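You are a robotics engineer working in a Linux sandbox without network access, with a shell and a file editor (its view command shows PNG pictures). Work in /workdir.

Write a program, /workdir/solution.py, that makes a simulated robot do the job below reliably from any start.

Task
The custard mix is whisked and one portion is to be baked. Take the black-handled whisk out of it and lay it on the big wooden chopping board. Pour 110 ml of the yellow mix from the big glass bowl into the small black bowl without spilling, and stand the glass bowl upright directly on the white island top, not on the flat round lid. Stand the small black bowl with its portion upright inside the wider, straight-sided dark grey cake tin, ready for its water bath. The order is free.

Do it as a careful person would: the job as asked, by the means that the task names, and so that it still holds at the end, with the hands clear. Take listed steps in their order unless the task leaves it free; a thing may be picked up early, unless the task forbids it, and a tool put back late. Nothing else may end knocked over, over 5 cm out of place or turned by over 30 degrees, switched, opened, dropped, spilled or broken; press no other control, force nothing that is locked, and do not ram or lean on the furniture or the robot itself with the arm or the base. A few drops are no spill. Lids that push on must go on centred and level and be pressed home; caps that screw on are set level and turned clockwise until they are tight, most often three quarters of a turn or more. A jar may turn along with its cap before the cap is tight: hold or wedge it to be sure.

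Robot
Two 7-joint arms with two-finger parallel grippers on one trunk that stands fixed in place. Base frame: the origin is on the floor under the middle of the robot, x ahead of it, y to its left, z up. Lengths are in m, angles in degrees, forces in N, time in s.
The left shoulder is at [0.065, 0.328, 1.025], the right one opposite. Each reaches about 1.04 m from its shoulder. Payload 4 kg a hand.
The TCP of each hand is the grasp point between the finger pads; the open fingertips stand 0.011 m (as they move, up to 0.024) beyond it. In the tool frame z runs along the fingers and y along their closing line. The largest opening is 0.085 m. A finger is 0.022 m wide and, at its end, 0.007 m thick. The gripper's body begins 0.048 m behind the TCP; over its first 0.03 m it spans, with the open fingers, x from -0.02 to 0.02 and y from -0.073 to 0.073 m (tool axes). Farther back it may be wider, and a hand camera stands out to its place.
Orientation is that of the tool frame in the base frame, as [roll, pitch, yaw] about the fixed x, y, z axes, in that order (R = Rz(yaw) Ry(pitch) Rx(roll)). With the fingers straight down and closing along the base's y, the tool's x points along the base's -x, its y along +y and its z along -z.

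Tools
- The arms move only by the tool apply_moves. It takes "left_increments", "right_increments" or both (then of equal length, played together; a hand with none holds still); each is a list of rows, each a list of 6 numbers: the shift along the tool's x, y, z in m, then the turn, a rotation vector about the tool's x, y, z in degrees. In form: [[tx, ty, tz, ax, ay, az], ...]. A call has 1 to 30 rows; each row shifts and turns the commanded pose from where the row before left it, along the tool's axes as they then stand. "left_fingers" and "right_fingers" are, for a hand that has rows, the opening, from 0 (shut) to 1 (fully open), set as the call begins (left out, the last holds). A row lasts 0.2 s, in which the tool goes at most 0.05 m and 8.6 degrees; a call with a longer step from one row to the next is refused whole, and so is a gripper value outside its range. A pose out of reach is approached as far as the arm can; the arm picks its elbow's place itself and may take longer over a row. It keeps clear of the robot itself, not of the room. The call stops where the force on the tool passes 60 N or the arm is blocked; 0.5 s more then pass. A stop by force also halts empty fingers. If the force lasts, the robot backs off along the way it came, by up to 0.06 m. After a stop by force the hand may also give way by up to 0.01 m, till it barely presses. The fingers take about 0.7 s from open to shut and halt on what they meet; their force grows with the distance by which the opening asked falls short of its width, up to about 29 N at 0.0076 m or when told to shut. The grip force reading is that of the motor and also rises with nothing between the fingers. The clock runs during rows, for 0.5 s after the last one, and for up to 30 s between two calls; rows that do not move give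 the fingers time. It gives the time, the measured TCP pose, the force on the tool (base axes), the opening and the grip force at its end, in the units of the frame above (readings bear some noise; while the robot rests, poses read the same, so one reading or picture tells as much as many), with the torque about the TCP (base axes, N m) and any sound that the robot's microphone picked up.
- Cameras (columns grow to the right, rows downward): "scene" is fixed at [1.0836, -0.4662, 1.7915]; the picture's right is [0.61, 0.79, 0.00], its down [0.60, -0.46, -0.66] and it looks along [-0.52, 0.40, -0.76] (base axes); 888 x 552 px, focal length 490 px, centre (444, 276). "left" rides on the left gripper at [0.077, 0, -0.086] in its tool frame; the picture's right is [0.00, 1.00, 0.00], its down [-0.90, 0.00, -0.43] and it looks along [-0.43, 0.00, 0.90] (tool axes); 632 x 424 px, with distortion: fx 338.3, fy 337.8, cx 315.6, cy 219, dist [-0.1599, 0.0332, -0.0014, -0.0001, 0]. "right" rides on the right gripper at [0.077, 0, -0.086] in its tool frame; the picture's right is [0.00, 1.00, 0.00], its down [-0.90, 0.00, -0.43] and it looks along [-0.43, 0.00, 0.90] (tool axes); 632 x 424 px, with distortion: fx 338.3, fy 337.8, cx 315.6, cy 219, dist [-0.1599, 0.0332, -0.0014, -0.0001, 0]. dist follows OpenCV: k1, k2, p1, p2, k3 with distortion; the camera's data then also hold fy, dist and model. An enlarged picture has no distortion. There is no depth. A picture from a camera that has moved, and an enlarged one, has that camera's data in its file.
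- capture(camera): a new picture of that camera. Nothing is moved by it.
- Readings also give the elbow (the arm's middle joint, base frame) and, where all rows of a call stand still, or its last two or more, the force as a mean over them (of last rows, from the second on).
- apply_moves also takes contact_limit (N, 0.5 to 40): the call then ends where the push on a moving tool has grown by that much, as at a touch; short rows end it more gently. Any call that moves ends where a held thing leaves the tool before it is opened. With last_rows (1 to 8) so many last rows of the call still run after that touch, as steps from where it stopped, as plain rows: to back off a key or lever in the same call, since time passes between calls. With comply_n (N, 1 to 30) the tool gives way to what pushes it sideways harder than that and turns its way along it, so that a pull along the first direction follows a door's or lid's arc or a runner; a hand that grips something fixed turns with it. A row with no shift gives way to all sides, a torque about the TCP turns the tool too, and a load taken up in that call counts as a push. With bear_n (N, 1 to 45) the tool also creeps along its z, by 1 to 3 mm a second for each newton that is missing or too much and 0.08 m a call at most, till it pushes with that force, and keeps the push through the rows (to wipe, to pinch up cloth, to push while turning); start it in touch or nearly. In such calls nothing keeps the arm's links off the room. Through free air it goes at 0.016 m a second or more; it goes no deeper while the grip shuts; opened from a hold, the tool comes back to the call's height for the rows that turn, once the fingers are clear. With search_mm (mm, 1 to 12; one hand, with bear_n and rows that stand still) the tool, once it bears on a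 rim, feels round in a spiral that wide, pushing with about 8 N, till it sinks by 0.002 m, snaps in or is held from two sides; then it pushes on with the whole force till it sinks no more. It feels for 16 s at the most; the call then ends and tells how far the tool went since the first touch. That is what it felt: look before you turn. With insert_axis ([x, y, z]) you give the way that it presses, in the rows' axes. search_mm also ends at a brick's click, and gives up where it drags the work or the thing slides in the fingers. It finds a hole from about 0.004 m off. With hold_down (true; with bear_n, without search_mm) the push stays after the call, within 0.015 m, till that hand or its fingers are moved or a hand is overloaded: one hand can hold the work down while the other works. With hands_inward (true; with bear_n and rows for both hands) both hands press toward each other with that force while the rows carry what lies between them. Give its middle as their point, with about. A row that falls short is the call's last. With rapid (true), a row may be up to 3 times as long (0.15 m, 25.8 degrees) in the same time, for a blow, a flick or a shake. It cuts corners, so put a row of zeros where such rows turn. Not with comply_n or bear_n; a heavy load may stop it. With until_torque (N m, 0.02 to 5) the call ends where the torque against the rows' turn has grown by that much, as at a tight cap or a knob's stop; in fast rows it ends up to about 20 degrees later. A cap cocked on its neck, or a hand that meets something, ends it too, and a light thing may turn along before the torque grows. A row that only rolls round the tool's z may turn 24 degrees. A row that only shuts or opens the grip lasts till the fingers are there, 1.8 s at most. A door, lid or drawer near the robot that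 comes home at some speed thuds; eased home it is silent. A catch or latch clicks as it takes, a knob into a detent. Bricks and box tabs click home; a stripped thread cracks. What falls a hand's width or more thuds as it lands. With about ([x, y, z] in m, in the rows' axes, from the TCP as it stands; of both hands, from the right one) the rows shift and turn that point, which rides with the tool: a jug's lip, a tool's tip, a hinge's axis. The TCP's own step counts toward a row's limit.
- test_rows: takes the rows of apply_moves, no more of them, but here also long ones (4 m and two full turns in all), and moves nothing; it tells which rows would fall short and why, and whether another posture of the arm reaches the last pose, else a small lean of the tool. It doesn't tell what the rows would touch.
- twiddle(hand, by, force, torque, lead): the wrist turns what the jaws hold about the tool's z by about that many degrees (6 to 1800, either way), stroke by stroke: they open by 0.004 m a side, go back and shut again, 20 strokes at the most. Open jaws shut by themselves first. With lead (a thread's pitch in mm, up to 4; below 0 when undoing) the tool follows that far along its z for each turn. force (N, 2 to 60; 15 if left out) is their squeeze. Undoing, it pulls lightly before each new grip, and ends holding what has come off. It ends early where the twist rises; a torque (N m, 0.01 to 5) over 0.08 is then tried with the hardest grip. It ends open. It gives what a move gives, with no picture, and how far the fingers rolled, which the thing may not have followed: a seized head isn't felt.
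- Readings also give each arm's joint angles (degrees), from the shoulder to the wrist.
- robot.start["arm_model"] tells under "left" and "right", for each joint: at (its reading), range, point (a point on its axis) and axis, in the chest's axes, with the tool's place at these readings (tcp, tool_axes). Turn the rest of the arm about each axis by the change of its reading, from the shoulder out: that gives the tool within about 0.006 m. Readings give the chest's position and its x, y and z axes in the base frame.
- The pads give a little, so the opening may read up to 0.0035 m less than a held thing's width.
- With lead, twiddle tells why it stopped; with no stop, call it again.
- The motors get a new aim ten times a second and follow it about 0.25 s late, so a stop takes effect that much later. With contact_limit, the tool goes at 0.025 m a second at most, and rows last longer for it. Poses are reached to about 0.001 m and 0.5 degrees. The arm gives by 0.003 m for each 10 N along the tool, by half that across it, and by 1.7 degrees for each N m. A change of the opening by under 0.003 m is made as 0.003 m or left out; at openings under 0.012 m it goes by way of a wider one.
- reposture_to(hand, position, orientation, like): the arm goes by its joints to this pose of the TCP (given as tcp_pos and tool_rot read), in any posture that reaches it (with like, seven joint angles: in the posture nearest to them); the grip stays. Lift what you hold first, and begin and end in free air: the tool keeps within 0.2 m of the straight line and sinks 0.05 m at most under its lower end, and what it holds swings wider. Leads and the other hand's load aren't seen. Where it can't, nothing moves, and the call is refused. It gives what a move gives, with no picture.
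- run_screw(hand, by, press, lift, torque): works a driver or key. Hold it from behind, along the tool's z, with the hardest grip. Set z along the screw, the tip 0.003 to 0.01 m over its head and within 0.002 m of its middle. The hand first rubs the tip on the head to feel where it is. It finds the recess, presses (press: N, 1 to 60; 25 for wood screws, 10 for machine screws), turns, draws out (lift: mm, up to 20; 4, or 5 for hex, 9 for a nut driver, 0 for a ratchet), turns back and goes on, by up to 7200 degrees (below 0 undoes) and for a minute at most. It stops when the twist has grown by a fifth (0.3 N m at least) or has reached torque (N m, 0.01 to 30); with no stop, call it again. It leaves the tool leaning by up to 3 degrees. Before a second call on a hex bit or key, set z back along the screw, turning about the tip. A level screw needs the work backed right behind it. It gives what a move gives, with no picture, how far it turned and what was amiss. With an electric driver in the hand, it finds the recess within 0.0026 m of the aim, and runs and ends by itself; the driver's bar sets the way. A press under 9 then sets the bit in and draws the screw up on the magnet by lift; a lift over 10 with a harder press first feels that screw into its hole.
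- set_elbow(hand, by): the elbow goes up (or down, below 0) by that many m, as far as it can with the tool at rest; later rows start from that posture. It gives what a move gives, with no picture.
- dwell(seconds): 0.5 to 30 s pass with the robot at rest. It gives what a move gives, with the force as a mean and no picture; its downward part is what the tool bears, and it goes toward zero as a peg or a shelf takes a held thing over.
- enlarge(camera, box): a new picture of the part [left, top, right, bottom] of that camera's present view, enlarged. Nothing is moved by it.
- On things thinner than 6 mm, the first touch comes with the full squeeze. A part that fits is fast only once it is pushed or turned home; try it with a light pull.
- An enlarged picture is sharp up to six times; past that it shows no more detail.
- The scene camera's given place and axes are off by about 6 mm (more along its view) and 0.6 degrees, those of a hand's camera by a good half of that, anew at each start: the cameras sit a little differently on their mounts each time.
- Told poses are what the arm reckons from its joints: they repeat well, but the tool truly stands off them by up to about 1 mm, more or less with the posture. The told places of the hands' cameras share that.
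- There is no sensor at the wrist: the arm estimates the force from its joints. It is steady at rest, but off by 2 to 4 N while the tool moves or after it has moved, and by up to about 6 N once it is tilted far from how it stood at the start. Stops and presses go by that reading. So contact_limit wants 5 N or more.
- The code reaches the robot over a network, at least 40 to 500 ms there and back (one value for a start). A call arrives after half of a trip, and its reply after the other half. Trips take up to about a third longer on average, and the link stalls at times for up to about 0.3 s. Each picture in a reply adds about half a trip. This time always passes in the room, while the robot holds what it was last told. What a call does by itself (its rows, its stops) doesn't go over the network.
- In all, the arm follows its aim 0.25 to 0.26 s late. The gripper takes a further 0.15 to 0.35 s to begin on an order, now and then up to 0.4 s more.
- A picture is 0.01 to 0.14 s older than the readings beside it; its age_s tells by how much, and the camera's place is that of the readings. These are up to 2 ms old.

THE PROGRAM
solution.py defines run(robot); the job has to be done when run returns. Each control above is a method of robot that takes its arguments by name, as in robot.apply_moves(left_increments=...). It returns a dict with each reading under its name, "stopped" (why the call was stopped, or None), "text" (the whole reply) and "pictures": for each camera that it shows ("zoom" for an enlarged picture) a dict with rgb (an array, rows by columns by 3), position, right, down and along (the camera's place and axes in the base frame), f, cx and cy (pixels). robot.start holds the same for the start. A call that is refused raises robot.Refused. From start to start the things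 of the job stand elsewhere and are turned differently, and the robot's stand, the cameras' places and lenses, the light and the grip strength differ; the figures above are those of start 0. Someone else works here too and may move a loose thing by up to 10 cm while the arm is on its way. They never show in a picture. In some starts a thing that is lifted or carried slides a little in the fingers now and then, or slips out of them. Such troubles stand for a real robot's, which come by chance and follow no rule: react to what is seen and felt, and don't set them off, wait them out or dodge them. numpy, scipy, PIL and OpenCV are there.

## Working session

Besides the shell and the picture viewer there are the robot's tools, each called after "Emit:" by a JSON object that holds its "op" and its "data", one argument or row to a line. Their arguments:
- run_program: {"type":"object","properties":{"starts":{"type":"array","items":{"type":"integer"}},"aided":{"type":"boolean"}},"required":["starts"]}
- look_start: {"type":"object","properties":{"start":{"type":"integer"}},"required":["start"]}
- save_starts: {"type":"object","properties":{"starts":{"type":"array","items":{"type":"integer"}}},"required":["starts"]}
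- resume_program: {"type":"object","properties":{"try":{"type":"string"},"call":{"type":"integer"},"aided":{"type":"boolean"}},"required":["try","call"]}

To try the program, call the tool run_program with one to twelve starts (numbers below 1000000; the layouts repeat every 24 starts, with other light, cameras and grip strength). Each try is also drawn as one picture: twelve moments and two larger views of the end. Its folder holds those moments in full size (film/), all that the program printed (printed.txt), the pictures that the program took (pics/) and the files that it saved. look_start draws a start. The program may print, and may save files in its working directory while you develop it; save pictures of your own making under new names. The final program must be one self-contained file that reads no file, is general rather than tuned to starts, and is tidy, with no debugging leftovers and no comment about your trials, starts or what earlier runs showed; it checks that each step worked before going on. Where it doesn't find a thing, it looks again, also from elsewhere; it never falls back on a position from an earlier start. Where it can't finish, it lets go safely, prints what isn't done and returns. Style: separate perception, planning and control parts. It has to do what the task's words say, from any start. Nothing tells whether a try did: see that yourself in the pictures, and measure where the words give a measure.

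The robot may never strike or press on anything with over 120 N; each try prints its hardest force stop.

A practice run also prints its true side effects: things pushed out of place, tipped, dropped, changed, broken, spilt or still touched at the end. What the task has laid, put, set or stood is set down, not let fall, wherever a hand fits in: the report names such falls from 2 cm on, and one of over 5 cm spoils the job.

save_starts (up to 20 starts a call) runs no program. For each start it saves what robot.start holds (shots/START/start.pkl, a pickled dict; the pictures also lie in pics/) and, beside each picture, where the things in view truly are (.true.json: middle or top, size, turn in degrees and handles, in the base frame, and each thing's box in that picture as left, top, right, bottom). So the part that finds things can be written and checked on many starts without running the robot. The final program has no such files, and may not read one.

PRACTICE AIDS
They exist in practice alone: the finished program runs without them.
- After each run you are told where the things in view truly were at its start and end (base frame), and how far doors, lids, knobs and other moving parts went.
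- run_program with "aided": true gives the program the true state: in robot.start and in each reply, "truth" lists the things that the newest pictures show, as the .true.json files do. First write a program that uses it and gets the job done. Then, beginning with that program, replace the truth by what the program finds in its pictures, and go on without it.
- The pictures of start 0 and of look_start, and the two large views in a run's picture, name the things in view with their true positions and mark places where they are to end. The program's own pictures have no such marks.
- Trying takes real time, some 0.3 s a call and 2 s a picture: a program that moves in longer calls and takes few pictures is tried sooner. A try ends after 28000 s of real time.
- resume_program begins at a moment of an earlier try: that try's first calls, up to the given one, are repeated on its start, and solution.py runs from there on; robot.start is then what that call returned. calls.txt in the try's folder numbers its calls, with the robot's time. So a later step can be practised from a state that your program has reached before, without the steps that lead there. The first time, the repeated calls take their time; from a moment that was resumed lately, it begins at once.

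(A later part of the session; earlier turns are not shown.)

View /workdir/dev/m.png

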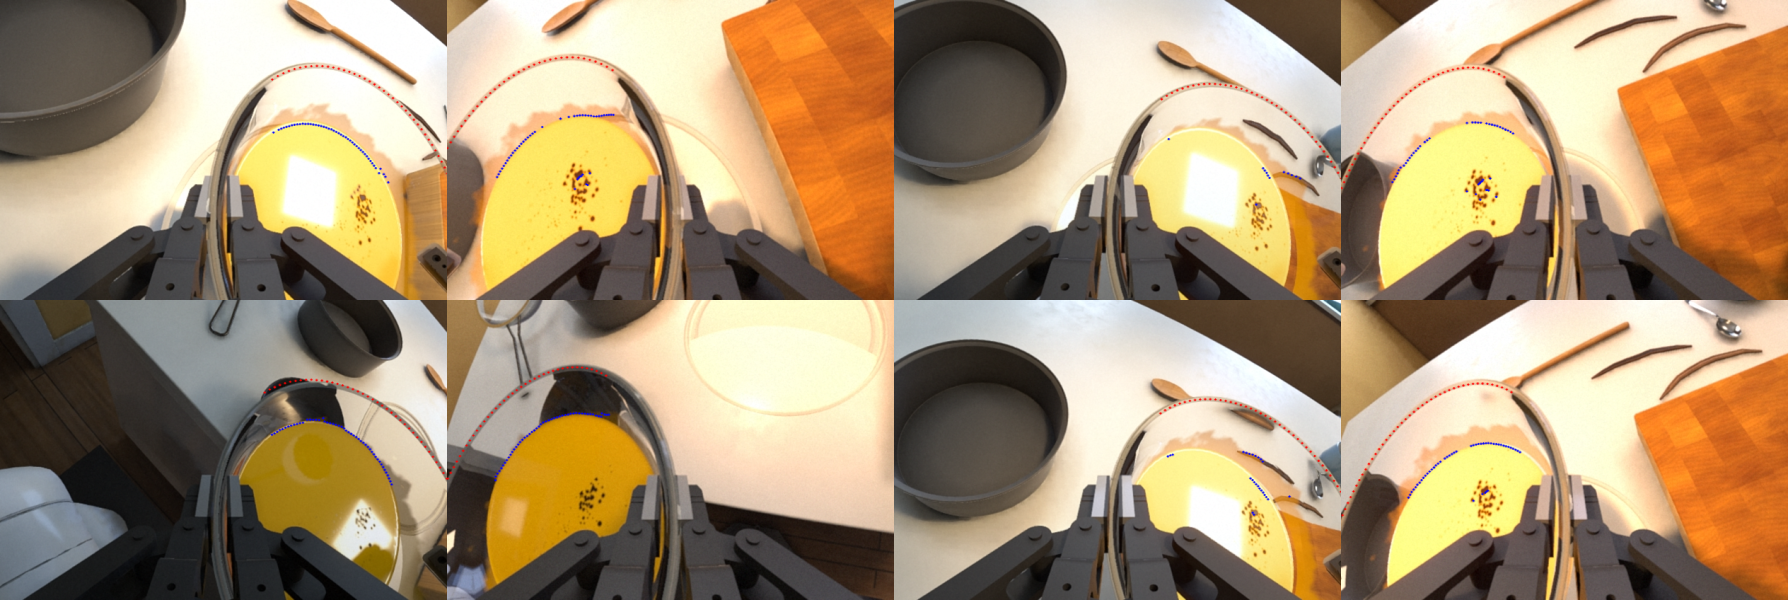

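```bash
cd /workdir; ls; ls dev runs; wc -l src/*; cat src/0_head.py; cat src/1_perception.py
```

```text
dev
pics
runs
shots
solution.py
src
start0
dev:
build.sh
e1.py
e2.py
e3.py
e4.py
e5.py
e6.py
kin.py
lamp.py
lib0.py
m.png
m0.png
m1.png
m2.png
mont.py
pm.py
pt.py
sh.py
summ.py
t1.py
t10.py
t11.py
t12.py
t13.py
t14.py
t15.py
t16.py
t2.py
t3.py
t4.py
t5.py
t6.py
t7.py
t8.py
t9.py
vis.py
wrap.py

runs:
002_start0
003_start0
004_start0
005_start0
006_start0
007_start0
008_start0
008_start2
008_start6
009_start0
009_start6
  139 src/0_head.py
  451 src/1_perception.py
  311 src/2_planning.py
  573 src/3_control.py
 1474 total
"""Portion the custard: whisk onto the board, 110 ml into the black bowl, both bowls put down.

The glass bowl is too heavy for one pinch on its rim, so both hands carry and tip it, while the
cameras that ride on them watch the level rise in the black bowl.
Poses are 4 x 4 matrices in the base frame; lengths are in m, angles in degrees, volumes in ml.
"""
from collections import namedtuple
from functools import cached_property
from itertools import chain, islice
from time import process_time

import cv2
import numpy as np
from scipy.ndimage import gaussian_filter1d
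from scipy.optimize import least_squares
from scipy.spatial.transform import Rotation

# ======================================================================================
# The things of the job, and geometry
# ======================================================================================

PORTION = 110.0
TOP = 0.910                   # height of the island top
HEADROOM = 1.41               # joints stay below this over the island, where the lamp hangs
HANDS = ("left", "right")
UP = np.array([0.0, 0.0, 1.0])

# Round vessels: (radius, height over the foot) along the outside and the inside, from foot to rim.
Vessel = namedtuple("Vessel", "name outside inside")
GLASS = Vessel("glass bowl",
               np.array([(0.045, 0.0), (0.065, 0.013), (0.078, 0.025), (0.088, 0.035), (0.098, 0.05),
                         (0.106, 0.07), (0.111, 0.086), (0.1168, 0.091)]),
               np.array([(0.035, 0.004), (0.05, 0.008), (0.062, 0.015), (0.075, 0.025), (0.084, 0.035),
                         (0.094, 0.05), (0.102, 0.07), (0.107, 0.085), (0.112, 0.093)]))
BLACK = Vessel("black bowl",
               np.array([(0.041, 0.0), (0.054, 0.028), (0.0634, 0.070)]),
               np.array([(0.040, 0.022), (0.049, 0.026), (0.0530, 0.030), (0.0624, 0.070)]))
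TIN = Vessel("cake tin",
             np.array([(0.101, 0.0), (0.1045, 0.074)]),
             np.array([(0.095, 0.004), (0.098, 0.074)]))
LID_RADIUS, LID_FLOOR = 0.134, 0.003
BOARD_SIZE, BOARD_TOP = (0.304, 0.404), TOP + 0.05
HANDLE_LENGTH, HANDLE_WIDTH = 0.112, 0.030
WHISK_MIDDLE = 0.088          # from the middle of the handle to the middle of the whisk


class Trouble(Exception):
    """A step could not be done."""


def rim_of(vessel):
    """Radius and height of a vessel's rim."""
    return vessel.outside[-1]


def unit(vector):
    vector = np.asarray(vector, float)
    return vector / np.linalg.norm(vector, axis=-1, keepdims=True)


def radial(azimuth):
    """Level unit vectors at the given azimuths."""
    angle = np.radians(azimuth)
    return np.stack([np.cos(angle), np.sin(angle), np.zeros_like(angle)], -1)


def azimuth_of(vector):
    return float(np.degrees(np.arctan2(vector[1], vector[0])))


def level_distance(a, b):
    return np.linalg.norm(np.asarray(a)[..., :2] - np.asarray(b)[..., :2], axis=-1)


def turn(vector):
    return Rotation.from_rotvec(np.asarray(vector, float), degrees=True).as_matrix()


def turn_vector(matrix):
    return Rotation.from_matrix(matrix).as_rotvec(degrees=True)


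def tipped(heading, tilt):
    """Axes that face along the heading and are tipped forward by the tilt."""
    return turn([0, 0, heading]) @ turn([0, tilt, 0])


def axes_from(z_axis, x_axis):
    z_axis = unit(z_axis)
    x_axis = unit(x_axis - z_axis * (x_axis @ z_axis))
    return np.column_stack([x_axis, np.cross(z_axis, x_axis), z_axis])


def pose_of(position, axes=None):
    pose = np.eye(4)
    pose[:3, 3] = position
    if axes is not None:
        pose[:3, :3] = axes
    return pose


def shifted(pose, shift):
    return pose_of(pose[:3, 3] + shift, pose[:3, :3])


def carried(pose, points):
    """Points given in a pose's frame, in the base frame."""
    return np.asarray(points) @ pose[:3, :3].T + pose[:3, 3]


def pose_gap(a, b):
    """Distance and angle between two poses."""
    return np.linalg.norm(a[:3, 3] - b[:3, 3]), np.linalg.norm(turn_vector(a[:3, :3].T @ b[:3, :3]))


def blend(a, b, share):
    step = turn_vector(a[:3, :3].T @ b[:3, :3])
    return pose_of(a[:3, 3] + share * (b[:3, 3] - a[:3, 3]), a[:3, :3] @ turn(share * step))


def rim_frame(vessel, foot, heading=0.0):
    """Pose of the middle of the rim of a vessel that stands upright on the given foot point."""
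    return pose_of(foot + rim_of(vessel)[1] * UP, tipped(heading, 0.0))


def tilt_of(pose):
    return float(np.degrees(np.arccos(np.clip(pose[2, 2], -1.0, 1.0))))


def volume_below(vessel, level, tilt=0.0):
    """What a tipped vessel holds under a level, given as a height over the middle of its rim."""
    heights = np.linspace(vessel.inside[0, 1], vessel.inside[-1, 1], 400)
    radii = np.interp(heights, vessel.inside[:, 1], vessel.inside[:, 0])
    angle = np.radians(max(tilt, 0.2))
    shore = ((heights - rim_of(vessel)[1]) * np.cos(angle) - level) / np.sin(angle)
    share = np.clip(shore / radii, -1.0, 1.0)
    areas = radii ** 2 * (np.arccos(share) - share * np.sqrt(1.0 - share ** 2))
    return float(areas.sum() * (heights[1] - heights[0]) * 1e6)


# ======================================================================================
# Perception: from pictures to places and levels
# ======================================================================================

WORK_AREA = (np.array([0.22, -0.62]), np.array([1.05, 0.62]))

BEAD = (0.1140, -0.001)       # radius of the middle of the glass bowl's rim, and its height over the rim's frame
FRONT_ARCS = {"left": np.arange(-90.0, 60.0, 3.0), "right": np.arange(-57.0, 91.0, 3.0)}

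# The black bowl during the pour: where it stands, whether its floor is covered, and the volume if it can be read.
Sighting = namedtuple("Sighting", "foot covered volume")


def ramp(values, low, high):
    return np.clip((values - low) / (high - low), 0.0, 1.0)


class View:
    """A picture with its camera model. Whatever is hidden or outside the picture reads as NaN."""

    def __init__(self, picture, covers=()):
        self.rgb = np.asarray(picture["rgb"], np.float32)
        self.age = picture.get("age_s", 0.0)
        self.origin = np.asarray(picture["position"], float)
        self.axes = np.array([picture["right"], picture["down"], picture["along"]], float)
        self.focal = np.array([picture["f"], picture.get("fy", picture["f"])], float)
        self.centre = np.array([picture["cx"], picture["cy"]], float)
        self.dist = np.asarray(picture.get("dist", np.zeros(5)), float)
        self.size = np.array(self.rgb.shape[1::-1])
        self.hidden = np.zeros(self.rgb.shape[:2], np.uint8)
        for corners in covers:
            pixels = self.project(corners, clip=True)
            cv2.fillConvexPoly(self.hidden, cv2.convexHull(pixels.round().astype(np.int32)), 1)

    def project(self, points, clip=False):
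        local = (np.asarray(points, float) - self.origin) @ self.axes.T
        flat = local[..., :2] / np.maximum(local[..., 2:], 1e-3)
        spread = (flat ** 2).sum(-1, keepdims=True)
        k1, k2, p1, p2, k3 = self.dist
        near = np.minimum(spread, 2.2)
        skew = 2 * flat.prod(-1, keepdims=True) * [p1, p2] + (near + 2 * flat ** 2) * [p2, p1]
        bent = flat * (1 + near * (k1 + near * (k2 + near * k3))) + np.where(spread < 2.2, skew, 0.0)
        pixels = self.centre + self.focal * bent
        return np.clip(pixels, -1e4, 1e4) if clip else np.where(local[..., 2:] > 0.01, pixels, -1e4)

    def rays(self, pixels):
        matrix = np.array([[self.focal[0], 0, self.centre[0]], [0, self.focal[1], self.centre[1]], [0, 0, 1]])
        flat = cv2.undistortPoints(np.asarray(pixels, float).reshape(-1, 1, 2), matrix, self.dist)[:, 0]
        return unit(np.column_stack([flat, np.ones(len(flat))]) @ self.axes)

    def sample(self, image, points):
        pixels = np.clip(self.project(points), -1e4, 1e4).astype(np.float32)
        shape = pixels.shape[:-1]
        pixels = pixels.reshape(-1, shape[-1], 2)
        values = cv2.remap(image, pixels, None, cv2.INTER_LINEAR, borderMode=cv2.BORDER_CONSTANT,
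                           borderValue=float("nan"))
        return values.reshape(shape)

    def masked(self, image):
        return np.where(self.hidden, np.nan, image).astype(np.float32)

    @cached_property
    def smooth(self):
        return cv2.GaussianBlur(self.rgb, (0, 0), 0.8) + 1.0

    @cached_property
    def white(self):
        """Brightness of the lit island top."""
        return float(np.percentile(self.smooth[::4, ::4].max(-1), 92))

    @cached_property
    def light(self):
        """Logarithm of the brightness, 0 for the lit island top."""
        return self.masked(np.log((self.smooth.max(-1) + 10.0) / (self.white + 10.0)))

    @cached_property
    def shade(self):
        """Like light, but from all three colours, which shows clear glass against a glaring top."""
        return self.masked(np.log((self.smooth.mean(-1) + 10.0) / (self.white + 10.0)))

    @cached_property
    def yellow(self):
        red, green, blue = cv2.split(self.smooth)
        return self.masked(ramp(green / red, 0.58, 0.66) * ramp(blue / green, 0.70, 0.50)
                           * ramp(red / self.white, 0.25, 0.40))

    @cached_property
    def wood(self):
        red, green, blue = cv2.split(self.smooth)
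        return self.masked(ramp(green / red, 0.70, 0.64) * ramp(blue / green, 0.62, 0.52)
                           * ramp(red / self.white, 0.22, 0.32))

    @cached_property
    def busy(self):
        """Strength of the edges, per pixel."""
        shade = np.log(cv2.GaussianBlur(self.smooth.mean(-1), (0, 0), 0.8) + 10.0)
        return self.masked(np.hypot(cv2.Sobel(shade, -1, 1, 0), cv2.Sobel(shade, -1, 0, 1)) / 8.0)

    @cached_property
    def bare(self):
        """1 where the picture shows plain white top."""
        pale = self.smooth.min(-1) > np.maximum(0.38 * self.white, 0.62 * self.smooth.max(-1))
        return self.masked(pale & (np.nan_to_num(self.busy, nan=1.0) < 0.035))


def finger_corners(tool, opening):
    """Corners of a box around each finger of a hand."""
    gap = opening / 2
    tip = 0.029 - 0.013 * (opening / 0.085) ** 2
    outline = [(0.014, gap - 0.004, tip), (0.014, gap + 0.015, tip), (0.016, gap - 0.004, tip - 0.05),
               (0.016, gap + 0.024, tip - 0.04)]
    links = [(0.016, gap - 0.004, tip - 0.05), (0.024, gap + 0.02, tip - 0.04), (0.024, 0.078, -0.05),
             (0.024, 0.0, -0.05)]
    return [carried(tool, [(end * x, side * y, z) for x, y, z in part for end in (-1, 1)])
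            for side in (-1, 1) for part in (outline, links)]


def hull_of(vessel, rim, margin=0.005):
    """Points around a vessel whose rim has the given pose."""
    spokes = radial(np.arange(0.0, 360.0, 10.0))
    return carried(rim, np.concatenate([(radius + margin) * spokes + (height - rim_of(vessel)[1]) * UP
                                        for radius, height in vessel.outside[[0, -2, -1]]]))


def grid_over(area, step, height):
    xs, ys = (np.arange(low, high + step / 2, step) for low, high in zip(*area))
    return np.stack([*np.meshgrid(xs, ys, indexing="ij"), np.full((len(xs), len(ys)), height)], -1)


def area_around(point, reach):
    return WORK_AREA if point is None else (point[:2] - reach, point[:2] + reach)


def mean_seen(values, unseen):
    """Mean along the last axis, with a fixed value for what is out of sight."""
    return np.nan_to_num(values, nan=unseen).mean(-1)


def best_of(places, scores):
    index = np.unravel_index(np.argmax(scores), scores.shape)
    return places[index].copy(), float(scores[index])


# ---- rims ----------------------------------------------------------------------------

def rim_rays(view, image, rim, radius, azimuths, reach, least):
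    """Rays to the edge near a circle where the image gets brighter outward."""
    offsets = np.linspace(-reach, reach, 41)
    spokes = radial(azimuths)
    profile = view.sample(image, carried(rim, (radius + offsets)[:, None] * spokes[:, None]))
    width = max(1.0, 0.0004 / (offsets[1] - offsets[0]))
    slope = np.nan_to_num(gaussian_filter1d(profile, width, axis=1, order=1, mode="nearest"))
    peak = slope[:, 1:-1].argmax(1) + 1
    rows = np.arange(len(peak))
    before, top, after = (slope[rows, peak + k] for k in (-1, 0, 1))
    fine = np.clip(0.5 * (before - after) / np.minimum(before - 2 * top + after, -1e-9), -1, 1)
    found = offsets[peak] + fine * (offsets[1] - offsets[0])
    strong = top / (offsets[1] - offsets[0]) * 0.001 > least
    return (carried(rim, (radius + found)[:, None] * spokes) - view.origin)[strong]


def plane_radius(origin, rays, rim):
    """How far from the middle of a rim the rays cross its plane."""
    normal, offset = rim[:3, 2], rim[:3, 3] - origin
    return np.linalg.norm(rays * ((offset @ normal) / (rays @ normal))[..., None] - offset, axis=-1)


def fit_rim(sights, radius, place, slack, reaches, least):
    """Fit a circle to its edges in one or more views.

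    sights are (view, image, azimuths); place makes the circle's pose of the unknowns, which start at
    zero and are expected within slack. Returns the pose and the share of the edge that agrees with it.
    """
    slack = np.asarray(slack, float)
    unknowns = np.zeros(len(slack))
    for reach in reaches:
        rim = place(unknowns * slack)
        edges = [(view.origin, rim_rays(view, image, rim, radius, azimuths, reach, least))
                 for view, image, azimuths in sights]

        def misfit(trial):
            pose = place(trial * slack)
            gaps = [plane_radius(origin, rays, pose) - radius for origin, rays in edges]
            return np.concatenate([*gaps, 0.0005 * trial]) * 1000.0

        fit = least_squares(misfit, unknowns, loss="cauchy", f_scale=max(0.4, reach * 120), max_nfev=25)
        unknowns = fit.x
    agreeing = np.sum(np.abs(fit.fun[:-len(slack)]) < 1.3)
    return place(unknowns * slack), agreeing / max(1, sum(len(azimuths) for _, _, azimuths in sights))


# ---- the dark vessels ----------------------------------------------------------------

def outline_of(view, vessel, feet, azimuths):
    """Outline of upright vessels as seen in the plane of their rim, and where the rim itself forms it."""
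    spokes = radial(azimuths)
    radii, heights = vessel.outside.T
    eye = view.origin[2] - feet.reshape(-1, 3)[0, 2]
    scales = (eye - heights[-1]) / (eye - heights)
    middles = view.origin + scales[:, None] * (feet[..., None, :] + heights[:, None] * UP - view.origin)
    widest = (middles @ spokes.T + (scales * radii)[:, None]).argmax(-2)
    middle = np.take_along_axis(middles, widest[..., None], axis=-2)
    return middle + (scales * radii)[widest][..., None] * spokes, widest == len(radii) - 1


def spot_dark_vessel(view, vessel, area, floor=TOP, step=0.008):
    """Likeliest foot point of a dark vessel within an area, and a score from 0 to 1."""
    feet = grid_over(area, step, floor)
    azimuths = np.arange(0.0, 360.0, 12.0)
    outline, _ = outline_of(view, vessel, feet, azimuths)
    margin = step * radial(azimuths)
    outer, inner = view.sample(view.light, outline + margin), view.sample(view.light, outline - margin)
    deeper = view.sample(view.light, outline - 1.8 * margin)
    dark = ramp(np.fmax(inner, deeper), -0.45, -0.75)
    return best_of(feet, mean_seen(ramp(outer - inner, 0.1, 0.5) * dark, 0.15))


def fit_dark_rim(view, vessel, rim, slack, reaches=(0.010, 0.004, 0.002)):
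    """Refine the place of a dark vessel's rim; slack tells how far it may be off along x, y and z."""
    azimuths = np.arange(0.0, 360.0, 3.0)
    radius, height = rim_of(vessel)
    _, against_top = outline_of(view, vessel, rim[:3, 3] - height * UP, azimuths)
    return fit_rim([(view, view.light, azimuths[against_top])], radius,
                   lambda shift: pose_of(rim[:3, 3] + shift), slack, reaches, 0.08)


def find_dark_vessel(view, vessel, near=None, reach=0.15, floor=TOP):
    """Foot point of the black bowl or the cake tin, or None."""
    foot, score = spot_dark_vessel(view, vessel, area_around(near, reach), floor)
    if score < 0.4:
        return None
    rim, agreeing = fit_dark_rim(view, vessel, rim_frame(vessel, foot), (0.02, 0.02, 1e-5))
    return np.append(rim[:2, 3], floor) if agreeing > 0.3 else None


# ---- the glass bowl ------------------------------------------------------------------

def spot_custard(view, area, radius):
    """Middle of a round yellow pool of about that radius, and a score from 0 to 1."""
    places = grid_over(area, 0.008, TOP + 0.04)
    spokes = radius * radial(np.arange(0.0, 360.0, 20.0))
    pool = np.concatenate([share * spokes for share in (0.35, 0.63, 0.83)])
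    around = np.concatenate([share * spokes for share in (1.15, 1.45)])
    inside = mean_seen(view.sample(view.yellow, places[..., None, :] + pool), 0.3)
    outside = mean_seen(view.sample(view.yellow, places[..., None, :] + around), 0.15)
    return best_of(places, inside - outside)


def bead_strengths(view, rim, azimuths, offsets, blur):
    """How much like the glass bowl's thin rim the picture looks, at offsets across the rim's expected line."""
    points = carried(rim, BEAD[0] * radial(azimuths) + BEAD[1] * UP)
    normals = unit(np.cross(radial(azimuths + 90.0) @ rim[:3, :3].T, points - view.origin))
    step = offsets[1] - offsets[0]
    profile = view.sample(view.shade, points[:, None] + offsets[:, None] * normals[:, None])
    profile = gaussian_filter1d(profile, 0.001 / step, axis=1)
    inner, outer = (np.roll(profile, side * round(0.005 / step), axis=1) - profile for side in (1, -1))
    ridge = np.nan_to_num(np.maximum(np.minimum(inner, outer), -np.maximum(inner, outer)))
    ridge = np.maximum(ridge, 0.0)
    ridge /= gaussian_filter1d(ridge, 0.002 / step, axis=1) + 0.03
    return gaussian_filter1d(ridge, blur / step, axis=1), points, normals


def fit_glass_rim(sights, rim, spans):
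    """Pose of the glass bowl's rim near a guess, and how well the pictures bear it out.

    sights are (view, azimuths); spans tell how far it may be off along its x, y and z and about its x and y.
    """
    spans = np.asarray(spans, float)
    count = {2: 31, 3: 17, 4: 11, 5: 9}[np.count_nonzero(spans)]
    grid = np.stack(np.meshgrid(*(np.linspace(-1, 1, count) if span else [0.0] for span in spans)), -1).reshape(-1, 5)
    offsets = np.arange(-0.045, 0.045, 0.0004)
    moved = np.zeros(5)
    for scale, blur in ((1.0, 0.0015), (0.4, 0.0008), (0.15, 0.0004)):
        trials = grid * scale * spans
        support = 0.0
        for view, azimuths in sights:
            strengths, points, normals = bead_strengths(view, rim, azimuths, offsets, blur)
            levers = np.column_stack([normals @ rim[:3, :3],
                                      np.radians(np.cross(points - rim[:3, 3], normals) @ rim[:3, :2])])
            cells = np.clip((trials @ levers.T - offsets[0]) / 0.0004 + 0.5, 0, len(offsets) - 1).astype(int)
            support = support + strengths[np.arange(len(azimuths)), cells].mean(1) / len(sights)
        best = np.argmax(support - 0.02 * ((moved + grid * scale) ** 2).sum(1))
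        moved += grid[best] * scale
        rim = rim @ pose_of(trials[best, :3], turn([*trials[best, 3:], 0.0]))
    return rim, float(support[best])


def find_glass(view, near=None, reach=0.15):
    """Foot point of the standing glass bowl, or None."""
    pool, score = spot_custard(view, area_around(near, reach), 0.087)
    if score < 0.3:
        return None
    foot = np.append(pool[:2], TOP + LID_FLOOR)
    rim, support = fit_glass_rim([(view, np.arange(0.0, 360.0, 4.0))], rim_frame(GLASS, foot), (0.03, 0.03, 0, 0, 0))
    return np.append(rim[:2, 3], foot[2]) if support > 0.25 else None


# ---- levels --------------------------------------------------------------------------

def shore_points(view, image, vessel, rim, azimuths, least):
    """Where the custard meets the wall, in the rim's frame; one point for each azimuth that shows it."""
    heights = np.arange(vessel.inside[0, 1], vessel.inside[-1, 1], 0.0002)
    radii = np.interp(heights, vessel.inside[:, 1], vessel.inside[:, 0])
    local = radii[:, None] * radial(azimuths)[:, None] + (heights - rim_of(vessel)[1])[:, None] * UP
    wall = carried(rim, local)
    in_sight = plane_radius(view.origin, wall - view.origin, rim) < vessel.inside[-1, 0] + 0.0005
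    profile = np.where(in_sight, view.sample(image, wall), np.nan)
    fall = np.nan_to_num(-gaussian_filter1d(profile, 3.0, axis=1, order=1, mode="nearest")) * 7.5
    peak = fall.argmax(1)
    rows = np.arange(len(peak))
    below = view.sample(view.yellow, wall[rows, np.maximum(peak - 12, 0)])
    return local[rows, peak][(fall[rows, peak] > least) & (np.nan_to_num(below) > 0.5)]


def custard_in_glass(views, seen, rim):
    """Volume of custard in the held glass bowl, whose rim appears at seen and truly is at rim; or None."""
    arcs = {"left": np.arange(-50.0, 15.0, 2.0), "right": np.arange(-15.0, 50.0, 2.0)}
    shore = np.concatenate([shore_points(views[hand], views[hand].yellow, GLASS, seen, arcs[hand], 0.25)
                            for hand in HANDS])
    return volume_below(GLASS, np.median(shore @ rim[2, :3]), tilt_of(rim)) if len(shore) > 15 else None


def custard_in_black_bowl(view, foot):
    """What a close view shows of the black bowl near a foot point; None if it is not there."""
    rim, agreeing = fit_dark_rim(view, BLACK, rim_frame(BLACK, foot), (0.02, 0.02, 0.01))
    if agreeing < 0.25:
        return None
    red, green, blue = cv2.split(view.smooth)
    glow = view.masked(np.log(red + 0.5 * np.maximum(green - blue, 0.0) + 25.0))
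    azimuths = azimuth_of(rim[:3, 3] - view.origin) + np.arange(-80.0, 80.1, 2.0)
    radius, height = BLACK.inside[0]
    floor = view.sample(view.yellow, carried(rim, radius * radial(azimuths) + (height - rim_of(BLACK)[1]) * UP))
    covered = mean_seen(floor, 0.5) > 0.6
    levels = shore_points(view, glow, BLACK, rim, azimuths, 0.15)[:, 2]
    close = levels[np.abs(levels - np.median(levels)) < 0.0012] if len(levels) else levels
    clear = covered and len(close) > max(9, 0.4 * len(levels))
    return Sighting(np.append(rim[:2, 3], foot[2]), covered, volume_below(BLACK, close.mean()) if clear else None)


def portion_in_tin(view, near, reach):
    """Whether a pool as small as the black bowl's lies within the cake tin; None if the tin is not seen."""
    tin = find_dark_vessel(view, TIN, near, reach)
    if tin is None:
        return None
    pool, score = spot_custard(view, area_around(tin, 0.1), 0.05)
    return score > 0.35 and level_distance(pool, tin) < 0.05


# ---- the board, the whisk and the free top -------------------------------------------

def find_board(view, near=None, reach=0.15, least=0.45):
    """Pose of the middle of the chopping board's top, with x across its short side, or None."""
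    low, high = area_around(near, reach)
    step = 0.008
    half = np.linalg.norm(high - low) / 2 + 0.3
    square = grid_over((np.full(2, -half), np.full(2, half)), step, 0.0)
    inner = tuple(int(side / step) // 2 * 2 + 1 for side in BOARD_SIZE[::-1])
    outer = tuple(cells + 12 for cells in inner)
    best = (least, None)
    for heading in np.arange(-90.0, 90.0, 3.0):
        axes = tipped(heading, 0.0)
        places = carried(pose_of(np.append((low + high) / 2, BOARD_TOP), axes), square)
        wood = np.nan_to_num(view.sample(view.wood, places), nan=0.3)
        on, around = (cv2.boxFilter(wood, -1, size, normalize=False) for size in (inner, outer))
        scores = on / np.prod(inner) - 0.5 * (around - on) / (np.prod(outer) - np.prod(inner))
        within = np.all((places[..., :2] >= low) & (places[..., :2] <= high), -1)
        middle, score = best_of(places, np.where(within, scores, 0.0))
        if score > best[0]:
            best = (score, pose_of(middle, axes))
    return best[1]


def dark_bars(view, darkest, distance):
    """Thick, dark, oblong blobs: the rays to the two ends of each, and its width as an angle."""
    dark = (np.nan_to_num(view.light, nan=0.0) < darkest).astype(np.uint8)
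    size = int(0.016 * view.focal[0] / distance) // 2 * 2 + 1
    dark = cv2.morphologyEx(dark, cv2.MORPH_CLOSE, np.ones((5, 5), np.uint8))
    dark = cv2.morphologyEx(dark, cv2.MORPH_OPEN, cv2.getStructuringElement(cv2.MORPH_ELLIPSE, (size, size)))
    bars = []
    for contour in cv2.findContours(dark, cv2.RETR_EXTERNAL, cv2.CHAIN_APPROX_NONE)[0]:
        pixels = contour[:, 0].astype(float)
        if pixels.min() < 2 or np.any(pixels.max(0) > view.size - 3):
            continue
        local = view.rays(pixels) @ view.axes.T
        flat = local[:, :2] / local[:, 2:]
        middle = flat.mean(0)
        along, across = np.linalg.svd(flat - middle, full_matrices=False)[2]
        length, width = (flat - middle) @ along, (flat - middle) @ across
        if np.ptp(length) > 1.8 * np.ptp(width):
            inset = 0.25 * np.ptp(width)
            ends = [np.append(middle + along * end, 1.0) for end in (length.min() + inset, length.max() - inset)]
            bars.append((unit(np.array(ends) @ view.axes), np.ptp(width)))
    return bars


def meeting_point(origins, rays):
    """The point nearest to two rays, and how far apart they pass."""
    depths = np.linalg.lstsq(np.column_stack([rays[0], -rays[1]]), origins[1] - origins[0], rcond=None)[0]
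    points = [origin + depth * ray for origin, depth, ray in zip(origins, depths, rays)]
    return (points[0] + points[1]) / 2, np.linalg.norm(points[0] - points[1])


def find_whisk(views, height):
    """Middle of the whisk's handle and the direction toward its wires, from two views; or None."""
    origins = [view.origin for view in views]
    best = (3.0, None)
    for darkest in (-0.75, -0.95, -1.15):
        first, second = (dark_bars(view, darkest, view.origin[2] - height) for view in views)
        for (rays_a, width), (rays_b, _) in ((a, b) for a in first for b in second):
            for rays_c in (rays_b, rays_b[::-1]):
                ends, gaps = zip(*(meeting_point(origins, pair) for pair in zip(rays_a, rays_c)))
                middle = (ends[0] + ends[1]) / 2
                thickness = width * ((middle - origins[0]) @ views[0].axes[2])
                misfit = np.linalg.norm([max(gaps) / 0.004, (thickness - HANDLE_WIDTH) / 0.005,
                                         (np.linalg.norm(ends[1] - ends[0]) + 0.012 - HANDLE_LENGTH) / 0.008])
                if misfit < best[0] and TOP < middle[2] < TOP + 0.22:
                    best = (misfit, (middle, unit(ends[1] - ends[0])))
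    if best[1] is None:
        return None
    middle, axis = best[1]
    if abs(axis[2]) > 0.25:
        return middle, -np.sign(axis[2]) * axis

    def wires(direction):
        places = middle + np.linspace(0.065, 0.11, 20)[:, None, None] * direction
        places = places + np.linspace(-0.012, 0.012, 25)[:, None] * unit(np.cross(UP, direction))
        return sum(np.nan_to_num(view.sample(view.busy, places), nan=0.03).max(1).mean() for view in views)

    return middle, max((axis, -axis), key=wires)


def handle_is_at(view, handle, axis):
    """Whether a close view shows the dark handle along that line."""
    line = handle + np.linspace(-0.03, 0.035, 14)[:, None] * axis
    across = np.array([-0.006, 0.0, 0.006])[:, None, None] * unit(np.cross(axis, handle - view.origin))
    return np.mean(np.nan_to_num(view.sample(view.light, line + across), nan=-1.0) < -0.55) > 0.85


def clearance_map(views, bowl=None):
    """Places on the island top, and how far each is from anything but plain top or the given black bowl."""
    step = 0.004
    places = grid_over((WORK_AREA[0], WORK_AREA[1] + [0.15, 0.0]), step, TOP)
    bare = np.any([np.nan_to_num(view.sample(view.bare, places)) > 0.5 for view in views], axis=0)
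    if bowl is not None:
        bare |= (level_distance(places, bowl) < rim_of(BLACK)[0] + 0.015) & (places[..., 0] > bowl[0] - 0.04)
    _, labels, stats, _ = cv2.connectedComponentsWithStats((~bare).astype(np.uint8))
    bare |= (stats[:, cv2.CC_STAT_AREA] < 8)[labels]
    padded = np.pad(bare, 1).astype(np.uint8)
    return places, step * cv2.distanceTransform(padded, cv2.DIST_L2, 5)[1:-1, 1:-1]
```

```bash
cd /workdir; cat src/2_planning.py
```

```text
# ======================================================================================
# Planning: from places to poses of the hands, and from levels to tilts
# ======================================================================================

TRAVEL = TOP + 0.24           # empty fingers pass over everything at this height
CARRY = TOP + 0.10            # the foot of a carried bowl passes over the others at this height
CAMERA = np.array([0.077, 0.0, -0.086])
SIGHT = unit([-0.24, 0.0, 0.97])              # a line of sight well clear of the fingers, in tool axes
LIP_SHORT, BELLY_GAP = 0.014, 0.006           # lip short of the black bowl's middle, belly over its rim
LEAST_MARGIN = 6.0                            # to a joint's limit

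# A pinch on a rim: where, the slope of the wall there, the opening before it and the least width it reads.
Pinch = namedtuple("Pinch", "radius depth slope opening thinnest")
PINCHES = {GLASS.name: Pinch(0.1075, 0.011, 19.0, 0.45, 0.003), BLACK.name: Pinch(0.0615, 0.002, 13.0, 0.38, -1.0)}


class Arm:
    """Kinematic model of one arm."""

    def __init__(self, start, hand):
        model = start["arm_model"][hand]
        chest = pose_of(start["chest position"], np.transpose(start["chest axes"]))
        self.rest, self.limits = np.radians(model["at"]), np.radians(model["range"])
        self.limits[3, 0] = np.radians(15.0)
        self.points = carried(chest, model["point"])
        self.axes = unit(model["axis"]) @ chest[:3, :3].T
        self.tool = chest @ pose_of(model["tcp"], axes_from(model["tool_axes"][2], np.array(model["tool_axes"][0])))
        self.shoulder = self.points[1]

    def forward(self, joints):
        """Pose of the tool, and a point and the direction of each joint's axis."""
        turns = Rotation.from_rotvec(self.axes * (joints - self.rest)[:, None]).as_matrix()
        moved, points, axes = np.eye(4), [], []
        for point, axis, rotation in zip(self.points, self.axes, turns):
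            points.append(carried(moved, point))
            axes.append(moved[:3, :3] @ axis)
            moved = moved @ pose_of(point - rotation @ point, rotation)
        return moved @ self.tool, np.array(points), np.array(axes)

    def solve(self, pose, joints=None):
        """Joint angles that come nearest to a pose, away from their limits."""
        if joints is None:
            joints = np.radians([self.bearing(pose[:3, 3]) * self.axes[0, 2], 20, 0, 90, 0, 50, -40])
        middle, half = self.limits.mean(1), np.ptp(self.limits, axis=1) / 2
        for count in range(50):
            tool, points, axes = self.forward(joints)
            miss = np.append(pose[:3, 3] - tool[:3, 3], 0.3 * np.radians(turn_vector(pose[:3, :3] @ tool[:3, :3].T)))
            jacobian = np.vstack([np.cross(axes, tool[:3, 3] - points).T, 0.3 * axes.T])
            inverse = jacobian.T @ np.linalg.inv(jacobian @ jacobian.T + 1e-4 * np.eye(6))
            inward = -0.25 * ((joints - middle) / half) ** 9 * (count < 40)
            step = inverse @ miss + inward - inverse @ (jacobian @ inward)
            joints = np.clip(joints + step * min(1.0, 0.3 / (np.abs(step).max() + 1e-9)), *self.limits.T)
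            if np.abs(step).max() < 0.003:
                break
        return joints

    def reaches(self, poses):
        """Whether the arm takes these poses one after the other, at ease and under the lamp."""
        joints = None
        for pose in poses:
            joints = self.solve(pose, joints)
            tool, points, _ = self.forward(joints)
            distance, angle = pose_gap(tool, pose)
            margin = np.degrees(np.abs(self.limits - joints[:, None]).min())
            too_high = np.any((points[:, 0] > 0.47) & (points[:, 2] > HEADROOM))
            if distance > 0.002 or angle > 1.0 or margin < LEAST_MARGIN or too_high:
                return False
        return True

    def bearing(self, point):
        return azimuth_of(point - self.shoulder)


def straight(start, goal, stride=0.04, spin=7.0):
    """Poses along a straight line, one for each row."""
    distance, angle = pose_gap(start, goal)
    count = int(max(distance / stride, angle / spin)) + 1
    return [blend(start, goal, (k + 1) / count) for k in range(count)]


def eased(start, goal, stride=0.011, spin=1.7):
    """Like straight, but starting and ending gently."""
    distance, angle = pose_gap(start, goal)
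    count = min(30, int(max(distance / stride, angle / spin)) + 2)
    return [blend(start, goal, (1 - np.cos(np.pi * (k + 1) / count)) / 2) for k in range(count)]


def overhead(start, goal):
    """A path that rises, crosses above everything on the island and comes down to the goal."""
    if level_distance(start[:3, 3], goal[:3, 3]) < 0.02 and pose_gap(start, goal)[1] < 10:
        return straight(start, goal)
    stops = [start, *(shifted(pose, max(0.0, TRAVEL - pose[2, 3]) * UP) for pose in (start, goal)), goal]
    return [pose for a, b in zip(stops, stops[1:]) if not np.allclose(a, b) for pose in straight(a, b)]


def leaning(heading, lean):
    """Tool axes with the fingers down and leaning forward, and the camera in front."""
    return tipped(heading, -lean) @ np.diag([1.0, -1.0, -1.0])


def station(arm):
    """Where a hand waits, out of the way of the other."""
    side = np.sign(arm.shoulder[1])
    return pose_of([0.38, 0.06 + 0.32 * side, TRAVEL + 0.04], leaning(0.0, 25.0))


def viewpoint(arm, target):
    """A pose from which the hand's camera looks down at a point; None if the arm has none."""
    for lean in (30.0, 15.0, 45.0, 0.0, 60.0):
        axes = leaning(0.5 * arm.bearing(target), lean)
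        sight, mount = axes @ SIGHT, axes @ CAMERA
        distance = max(0.24, (TRAVEL + mount[2] - target[2]) / -sight[2])
        pose = pose_of(target - distance * sight - mount, axes)
        if arm.reaches([pose]):
            return pose
    return None


def survey_points(arm):
    """Points to look at, one after the other, to see all of an arm's side of the island."""
    side = np.sign(arm.shoulder[1])
    return [np.array([x, side * y, TOP + 0.05]) for x, y in
            ((0.5, 0.3), (0.68, 0.34), (0.66, 0.1), (0.5, 0.05), (0.85, 0.15), (0.55, 0.5))]


# ---- the whisk -----------------------------------------------------------------------

def whisk_grip(arm, handle, axis):
    """Pose of the fingers astride the handle, a little toward the wires; None if out of reach."""
    point = handle + 0.02 * axis + 0.004 * UP
    point[2] = max(point[2], TOP + 0.027)
    facing = axis if axis @ radial(0.5 * arm.bearing(point)) > 0 else -axis
    for lean in (0.0, 10.0, 20.0, 30.0):
        pose = pose_of(point, leaning(azimuth_of(facing), lean))
        if arm.reaches([shifted(pose, 0.06 * UP), pose]):
            return pose
    return None


def with_wires_raised(grip, axis):
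    """Tool axes that bring the whisk just past level, since it droops in the fingers."""
    slope = np.degrees(np.arcsin(-axis[2]))
    return turn(unit(np.cross(axis, UP)) * (slope + 4.0)) @ grip[:3, :3]


def whisk_lay(arm, axes, axis, board):
    """Pose of the hand that lays the whisk slantwise across the middle of the board; or None."""
    slants = azimuth_of(board[:3, 0]) + np.array([-55.0, 55.0, 125.0, -125.0])
    swings = (slants - azimuth_of(axis) + 180.0) % 360.0 - 180.0
    for swing in sorted(swings, key=lambda angle: abs(azimuth_of(turn(angle * UP) @ axes[:, 0]) + 20.0)):
        point = board[:3, 3] - (WHISK_MIDDLE - 0.02) * radial(azimuth_of(axis) + swing)
        pose = pose_of(point + 0.026 * UP, turn(swing * UP) @ axes)
        if arm.reaches([shifted(pose, (TRAVEL - pose[2, 3]) * UP), pose]):
            return pose
    return None


def lies_on(board, handle, axis):
    ends = carried(np.linalg.inv(board), handle + np.array([[-0.035], [0.2]]) * axis)
    return np.all(np.abs(ends[:, :2]) < np.array(BOARD_SIZE) / 2) and abs(handle[2] - BOARD_TOP - 0.015) < 0.025


# ---- the bowls -----------------------------------------------------------------------

def rim_grip(vessel, azimuth, lean):
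    """Pose of a hand that pinches the wall at an azimuth, leaning along the rim; in the rim's frame."""
    pinch = PINCHES[vessel.name]
    out, slope, lean = radial(azimuth), np.radians(pinch.slope), np.radians(lean)
    down = -UP * np.cos(slope) - out * np.sin(slope)
    ahead = np.cross(out, UP) * np.sign(azimuth)
    return pose_of(pinch.radius * out - pinch.depth * UP,
                   axes_from(down * np.cos(lean) + ahead * np.sin(lean), ahead))


def off_the_rim(vessel, rim, grip, distance=0.05):
    """The hand's pose drawn back along the wall until its fingertips are over the rim."""
    slope = np.radians(PINCHES[vessel.name].slope)
    back = UP * np.cos(slope) + unit(grip[:3, 3] * [1, 1, 0]) * np.sin(slope)
    return rim @ shifted(grip, distance * back)


GLASS_GRIPS = {"left": rim_grip(GLASS, 105.0, 45.0), "right": rim_grip(GLASS, -105.0, 45.0)}


def can_hold_glass(arms, rims):
    """Whether both hands can hold the glass bowl in these poses, clear of the robot itself."""
    columns = [np.zeros(3), *(arm.shoulder for arm in arms.values())]
    return (min(level_distance(rim[:3, 3], column) for rim in rims for column in columns) > 0.21
            and all(arms[hand].reaches([rim @ GLASS_GRIPS[hand] for rim in rims]) for hand in HANDS))


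def glass_heading(arms, foot):
    """Which way the hands face when they take up or put down the glass bowl there; or None."""
    for heading in (0.0, 15.0, -15.0, 30.0, -30.0):
        if can_hold_glass(arms, [rim_frame(GLASS, foot + rise * UP, heading) for rise in (CARRY - TOP, 0.0)]):
            return heading
    return None


def pouring_pose(bowl, heading, tilt):
    """Pose of the glass bowl's rim when its lip is over the black bowl that has this foot point."""
    axes = tipped(heading, tilt)
    front = np.insert(GLASS.outside - [0.0, rim_of(GLASS)[1]], 1, 0.0, axis=1) @ axes.T
    middle = bowl - LIP_SHORT * radial(heading) - front[-1]
    middle[2] = bowl[2] + rim_of(BLACK)[1] + BELLY_GAP - front[:, 2].min()
    return pose_of(middle, axes)


def pouring_heading(arms, bowl, steepest):
    """Which way to pour into the black bowl, tipping up to the given tilt; or None."""
    for heading in (0.0, 15.0, 30.0, -15.0, 45.0, -30.0, 60.0):
        if can_hold_glass(arms, [pouring_pose(bowl, heading, tilt) for tilt in (15.0, 28.0, steepest)]):
            return heading
    return None


def black_bowl_ways(arms, start, goal, neighbours):
    """Ways to move the black bowl between two foot points: the grips, and the headings at both ends."""
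    def heading_at(arm, grip, foot, others):
        for heading in 0.5 * arm.bearing(foot) + np.array([0.0, 25.0, -25.0, 50.0, -50.0]):
            low, high = (rim_frame(BLACK, foot + rise * UP, heading) @ grip for rise in (0.0, CARRY - TOP))
            free = all(level_distance(low[:3, 3], place) > rim_of(vessel)[0] + 0.04 for vessel, place in others)
            if free and arm.reaches([high, low]):
                return heading
        return None

    for hand in sorted(HANDS, key=lambda hand: level_distance(arms[hand].shoulder, (start + goal) / 2)):
        outward = np.sign(arms[hand].shoulder[1])
        for lean, side in ((25.0, outward), (25.0, -outward), (12.0, outward), (32.0, outward), (0.0, outward)):
            grip = rim_grip(BLACK, 90.0 * side, lean)
            headings = heading_at(arms[hand], grip, start, neighbours), heading_at(arms[hand], grip, goal, ())
            if None not in headings:
                yield {hand: grip}, headings


def free_spots(places, room, board, keep_off, near):
    """Places on the island top with room to spare, the best first; keep_off lists (point, distance)."""
    over_board = np.abs(carried(np.linalg.inv(board), places)[..., :2]) - np.array(BOARD_SIZE) / 2
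    room = np.minimum(room, np.linalg.norm(np.maximum(over_board, 0.0), axis=-1) - 0.115)
    for point, distance in keep_off:
        room = np.minimum(room, level_distance(places, point) - distance)
    merit = np.where(room > 0.0, np.minimum(room, 0.03) + 0.05 * (1.0 - level_distance(places, near)), 0.0)
    for _ in range(40):
        place, best = best_of(places, merit)
        if best <= 0.0:
            return
        merit[level_distance(places, place) < 0.025] = 0.0
        yield place


# ---- the pour ------------------------------------------------------------------------

TILTS = np.arange(5.0, 66.0)
CAPACITIES = np.array([volume_below(GLASS, -GLASS.inside[-1, 0] * np.sin(np.radians(tilt)), tilt)
                       for tilt in TILTS])


def brimming_tilt(volume):
    """The tilt at which so much custard stands level with the lip of the glass bowl."""
    return float(np.interp(-volume, -CAPACITIES, TILTS))


class Flow:
    """How custard runs over the lip. Many guesses at the fill and the runniness are weighed by the levels seen."""

    STEP, HEAD, DELAY = 0.1, 50.0, 0.6      # s; ml over the lip at which a guess's rate holds; s until it shows
    FAST, SLOW = 11.0, 3.5                  # ml/s at most, and at the end

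    def __init__(self, fill, poured, time, tilt):
        self.fills, self.rates = (grid.ravel() for grid in np.meshgrid(fill + np.arange(-240.0, 160.0, 3.0),
                                                                       [6.0, 8.0, 10.0, 13.0, 17.0]))
        self.doubt = np.log1p(((self.fills - fill) / 40.0) ** 2) + (np.log(self.rates / 10.0) / 0.35) ** 2
        self.before = poured
        self.tilts, self.sightings = [(time, tilt)], []

    def tipped(self, begin, end, tilt):
        self.tilts += [(begin, self.tilts[-1][1]), (end, tilt)]

    def saw(self, time, sighting):
        if sighting.volume is not None or not sighting.covered:
            self.sightings.append((time, sighting.volume))

    def estimate(self, time):
        """What will have left the glass bowl by then, the flow, and the likeliest fill and rate."""
        times = np.arange(self.tilts[0][0], time + self.STEP, self.STEP)
        rooms = np.interp(np.interp(times, *np.transpose(self.tilts)), TILTS, CAPACITIES)
        gone = np.zeros((len(times) + 1, len(self.fills)))
        for k, room in enumerate(rooms):
            excess = np.maximum(self.fills - gone[k] - room, 0.0)
            gone[k + 1] = gone[k] + self.STEP * self.rates * (excess / self.HEAD) ** 1.5
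        cost, errors = self.doubt.copy(), []
        for moment, volume in self.sightings:
            expected = self.before + gone[np.searchsorted(times, moment - self.DELAY)]
            if volume is None:
                miss = np.maximum(expected - 25.0, 0.0) / 6.0
            else:
                miss = (volume - expected) / (2.5 + 0.25 * max(0.0, 55.0 - volume))
                errors.append((moment, volume - expected))
            cost += np.exp((moment - time) / 8.0) * 4.0 * (np.sqrt(1.0 + miss ** 2 / 2.0) - 1.0)
        best = cost.argmin()
        recent = [error[best] for moment, error in errors[-3:] if moment > errors[-1][0] - 2.0]
        slip = np.median(recent) if recent else 0.0
        return (self.before + gone[-2, best] + slip, (gone[-1, best] - gone[-2, best]) / self.STEP,
                self.fills[best] + self.before + slip, self.rates[best])

    def wanted_tilt(self, time):
        """The tilt that gives a brisk flow at that time, yet lets it die down as the portion fills."""
        poured, _, fill, rate = self.estimate(time)
        fast, slow = (self.HEAD * (flow / rate) ** (2 / 3) for flow in (self.FAST, self.SLOW))
        return brimming_tilt(fill - min(poured + fast, PORTION + slow))
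```

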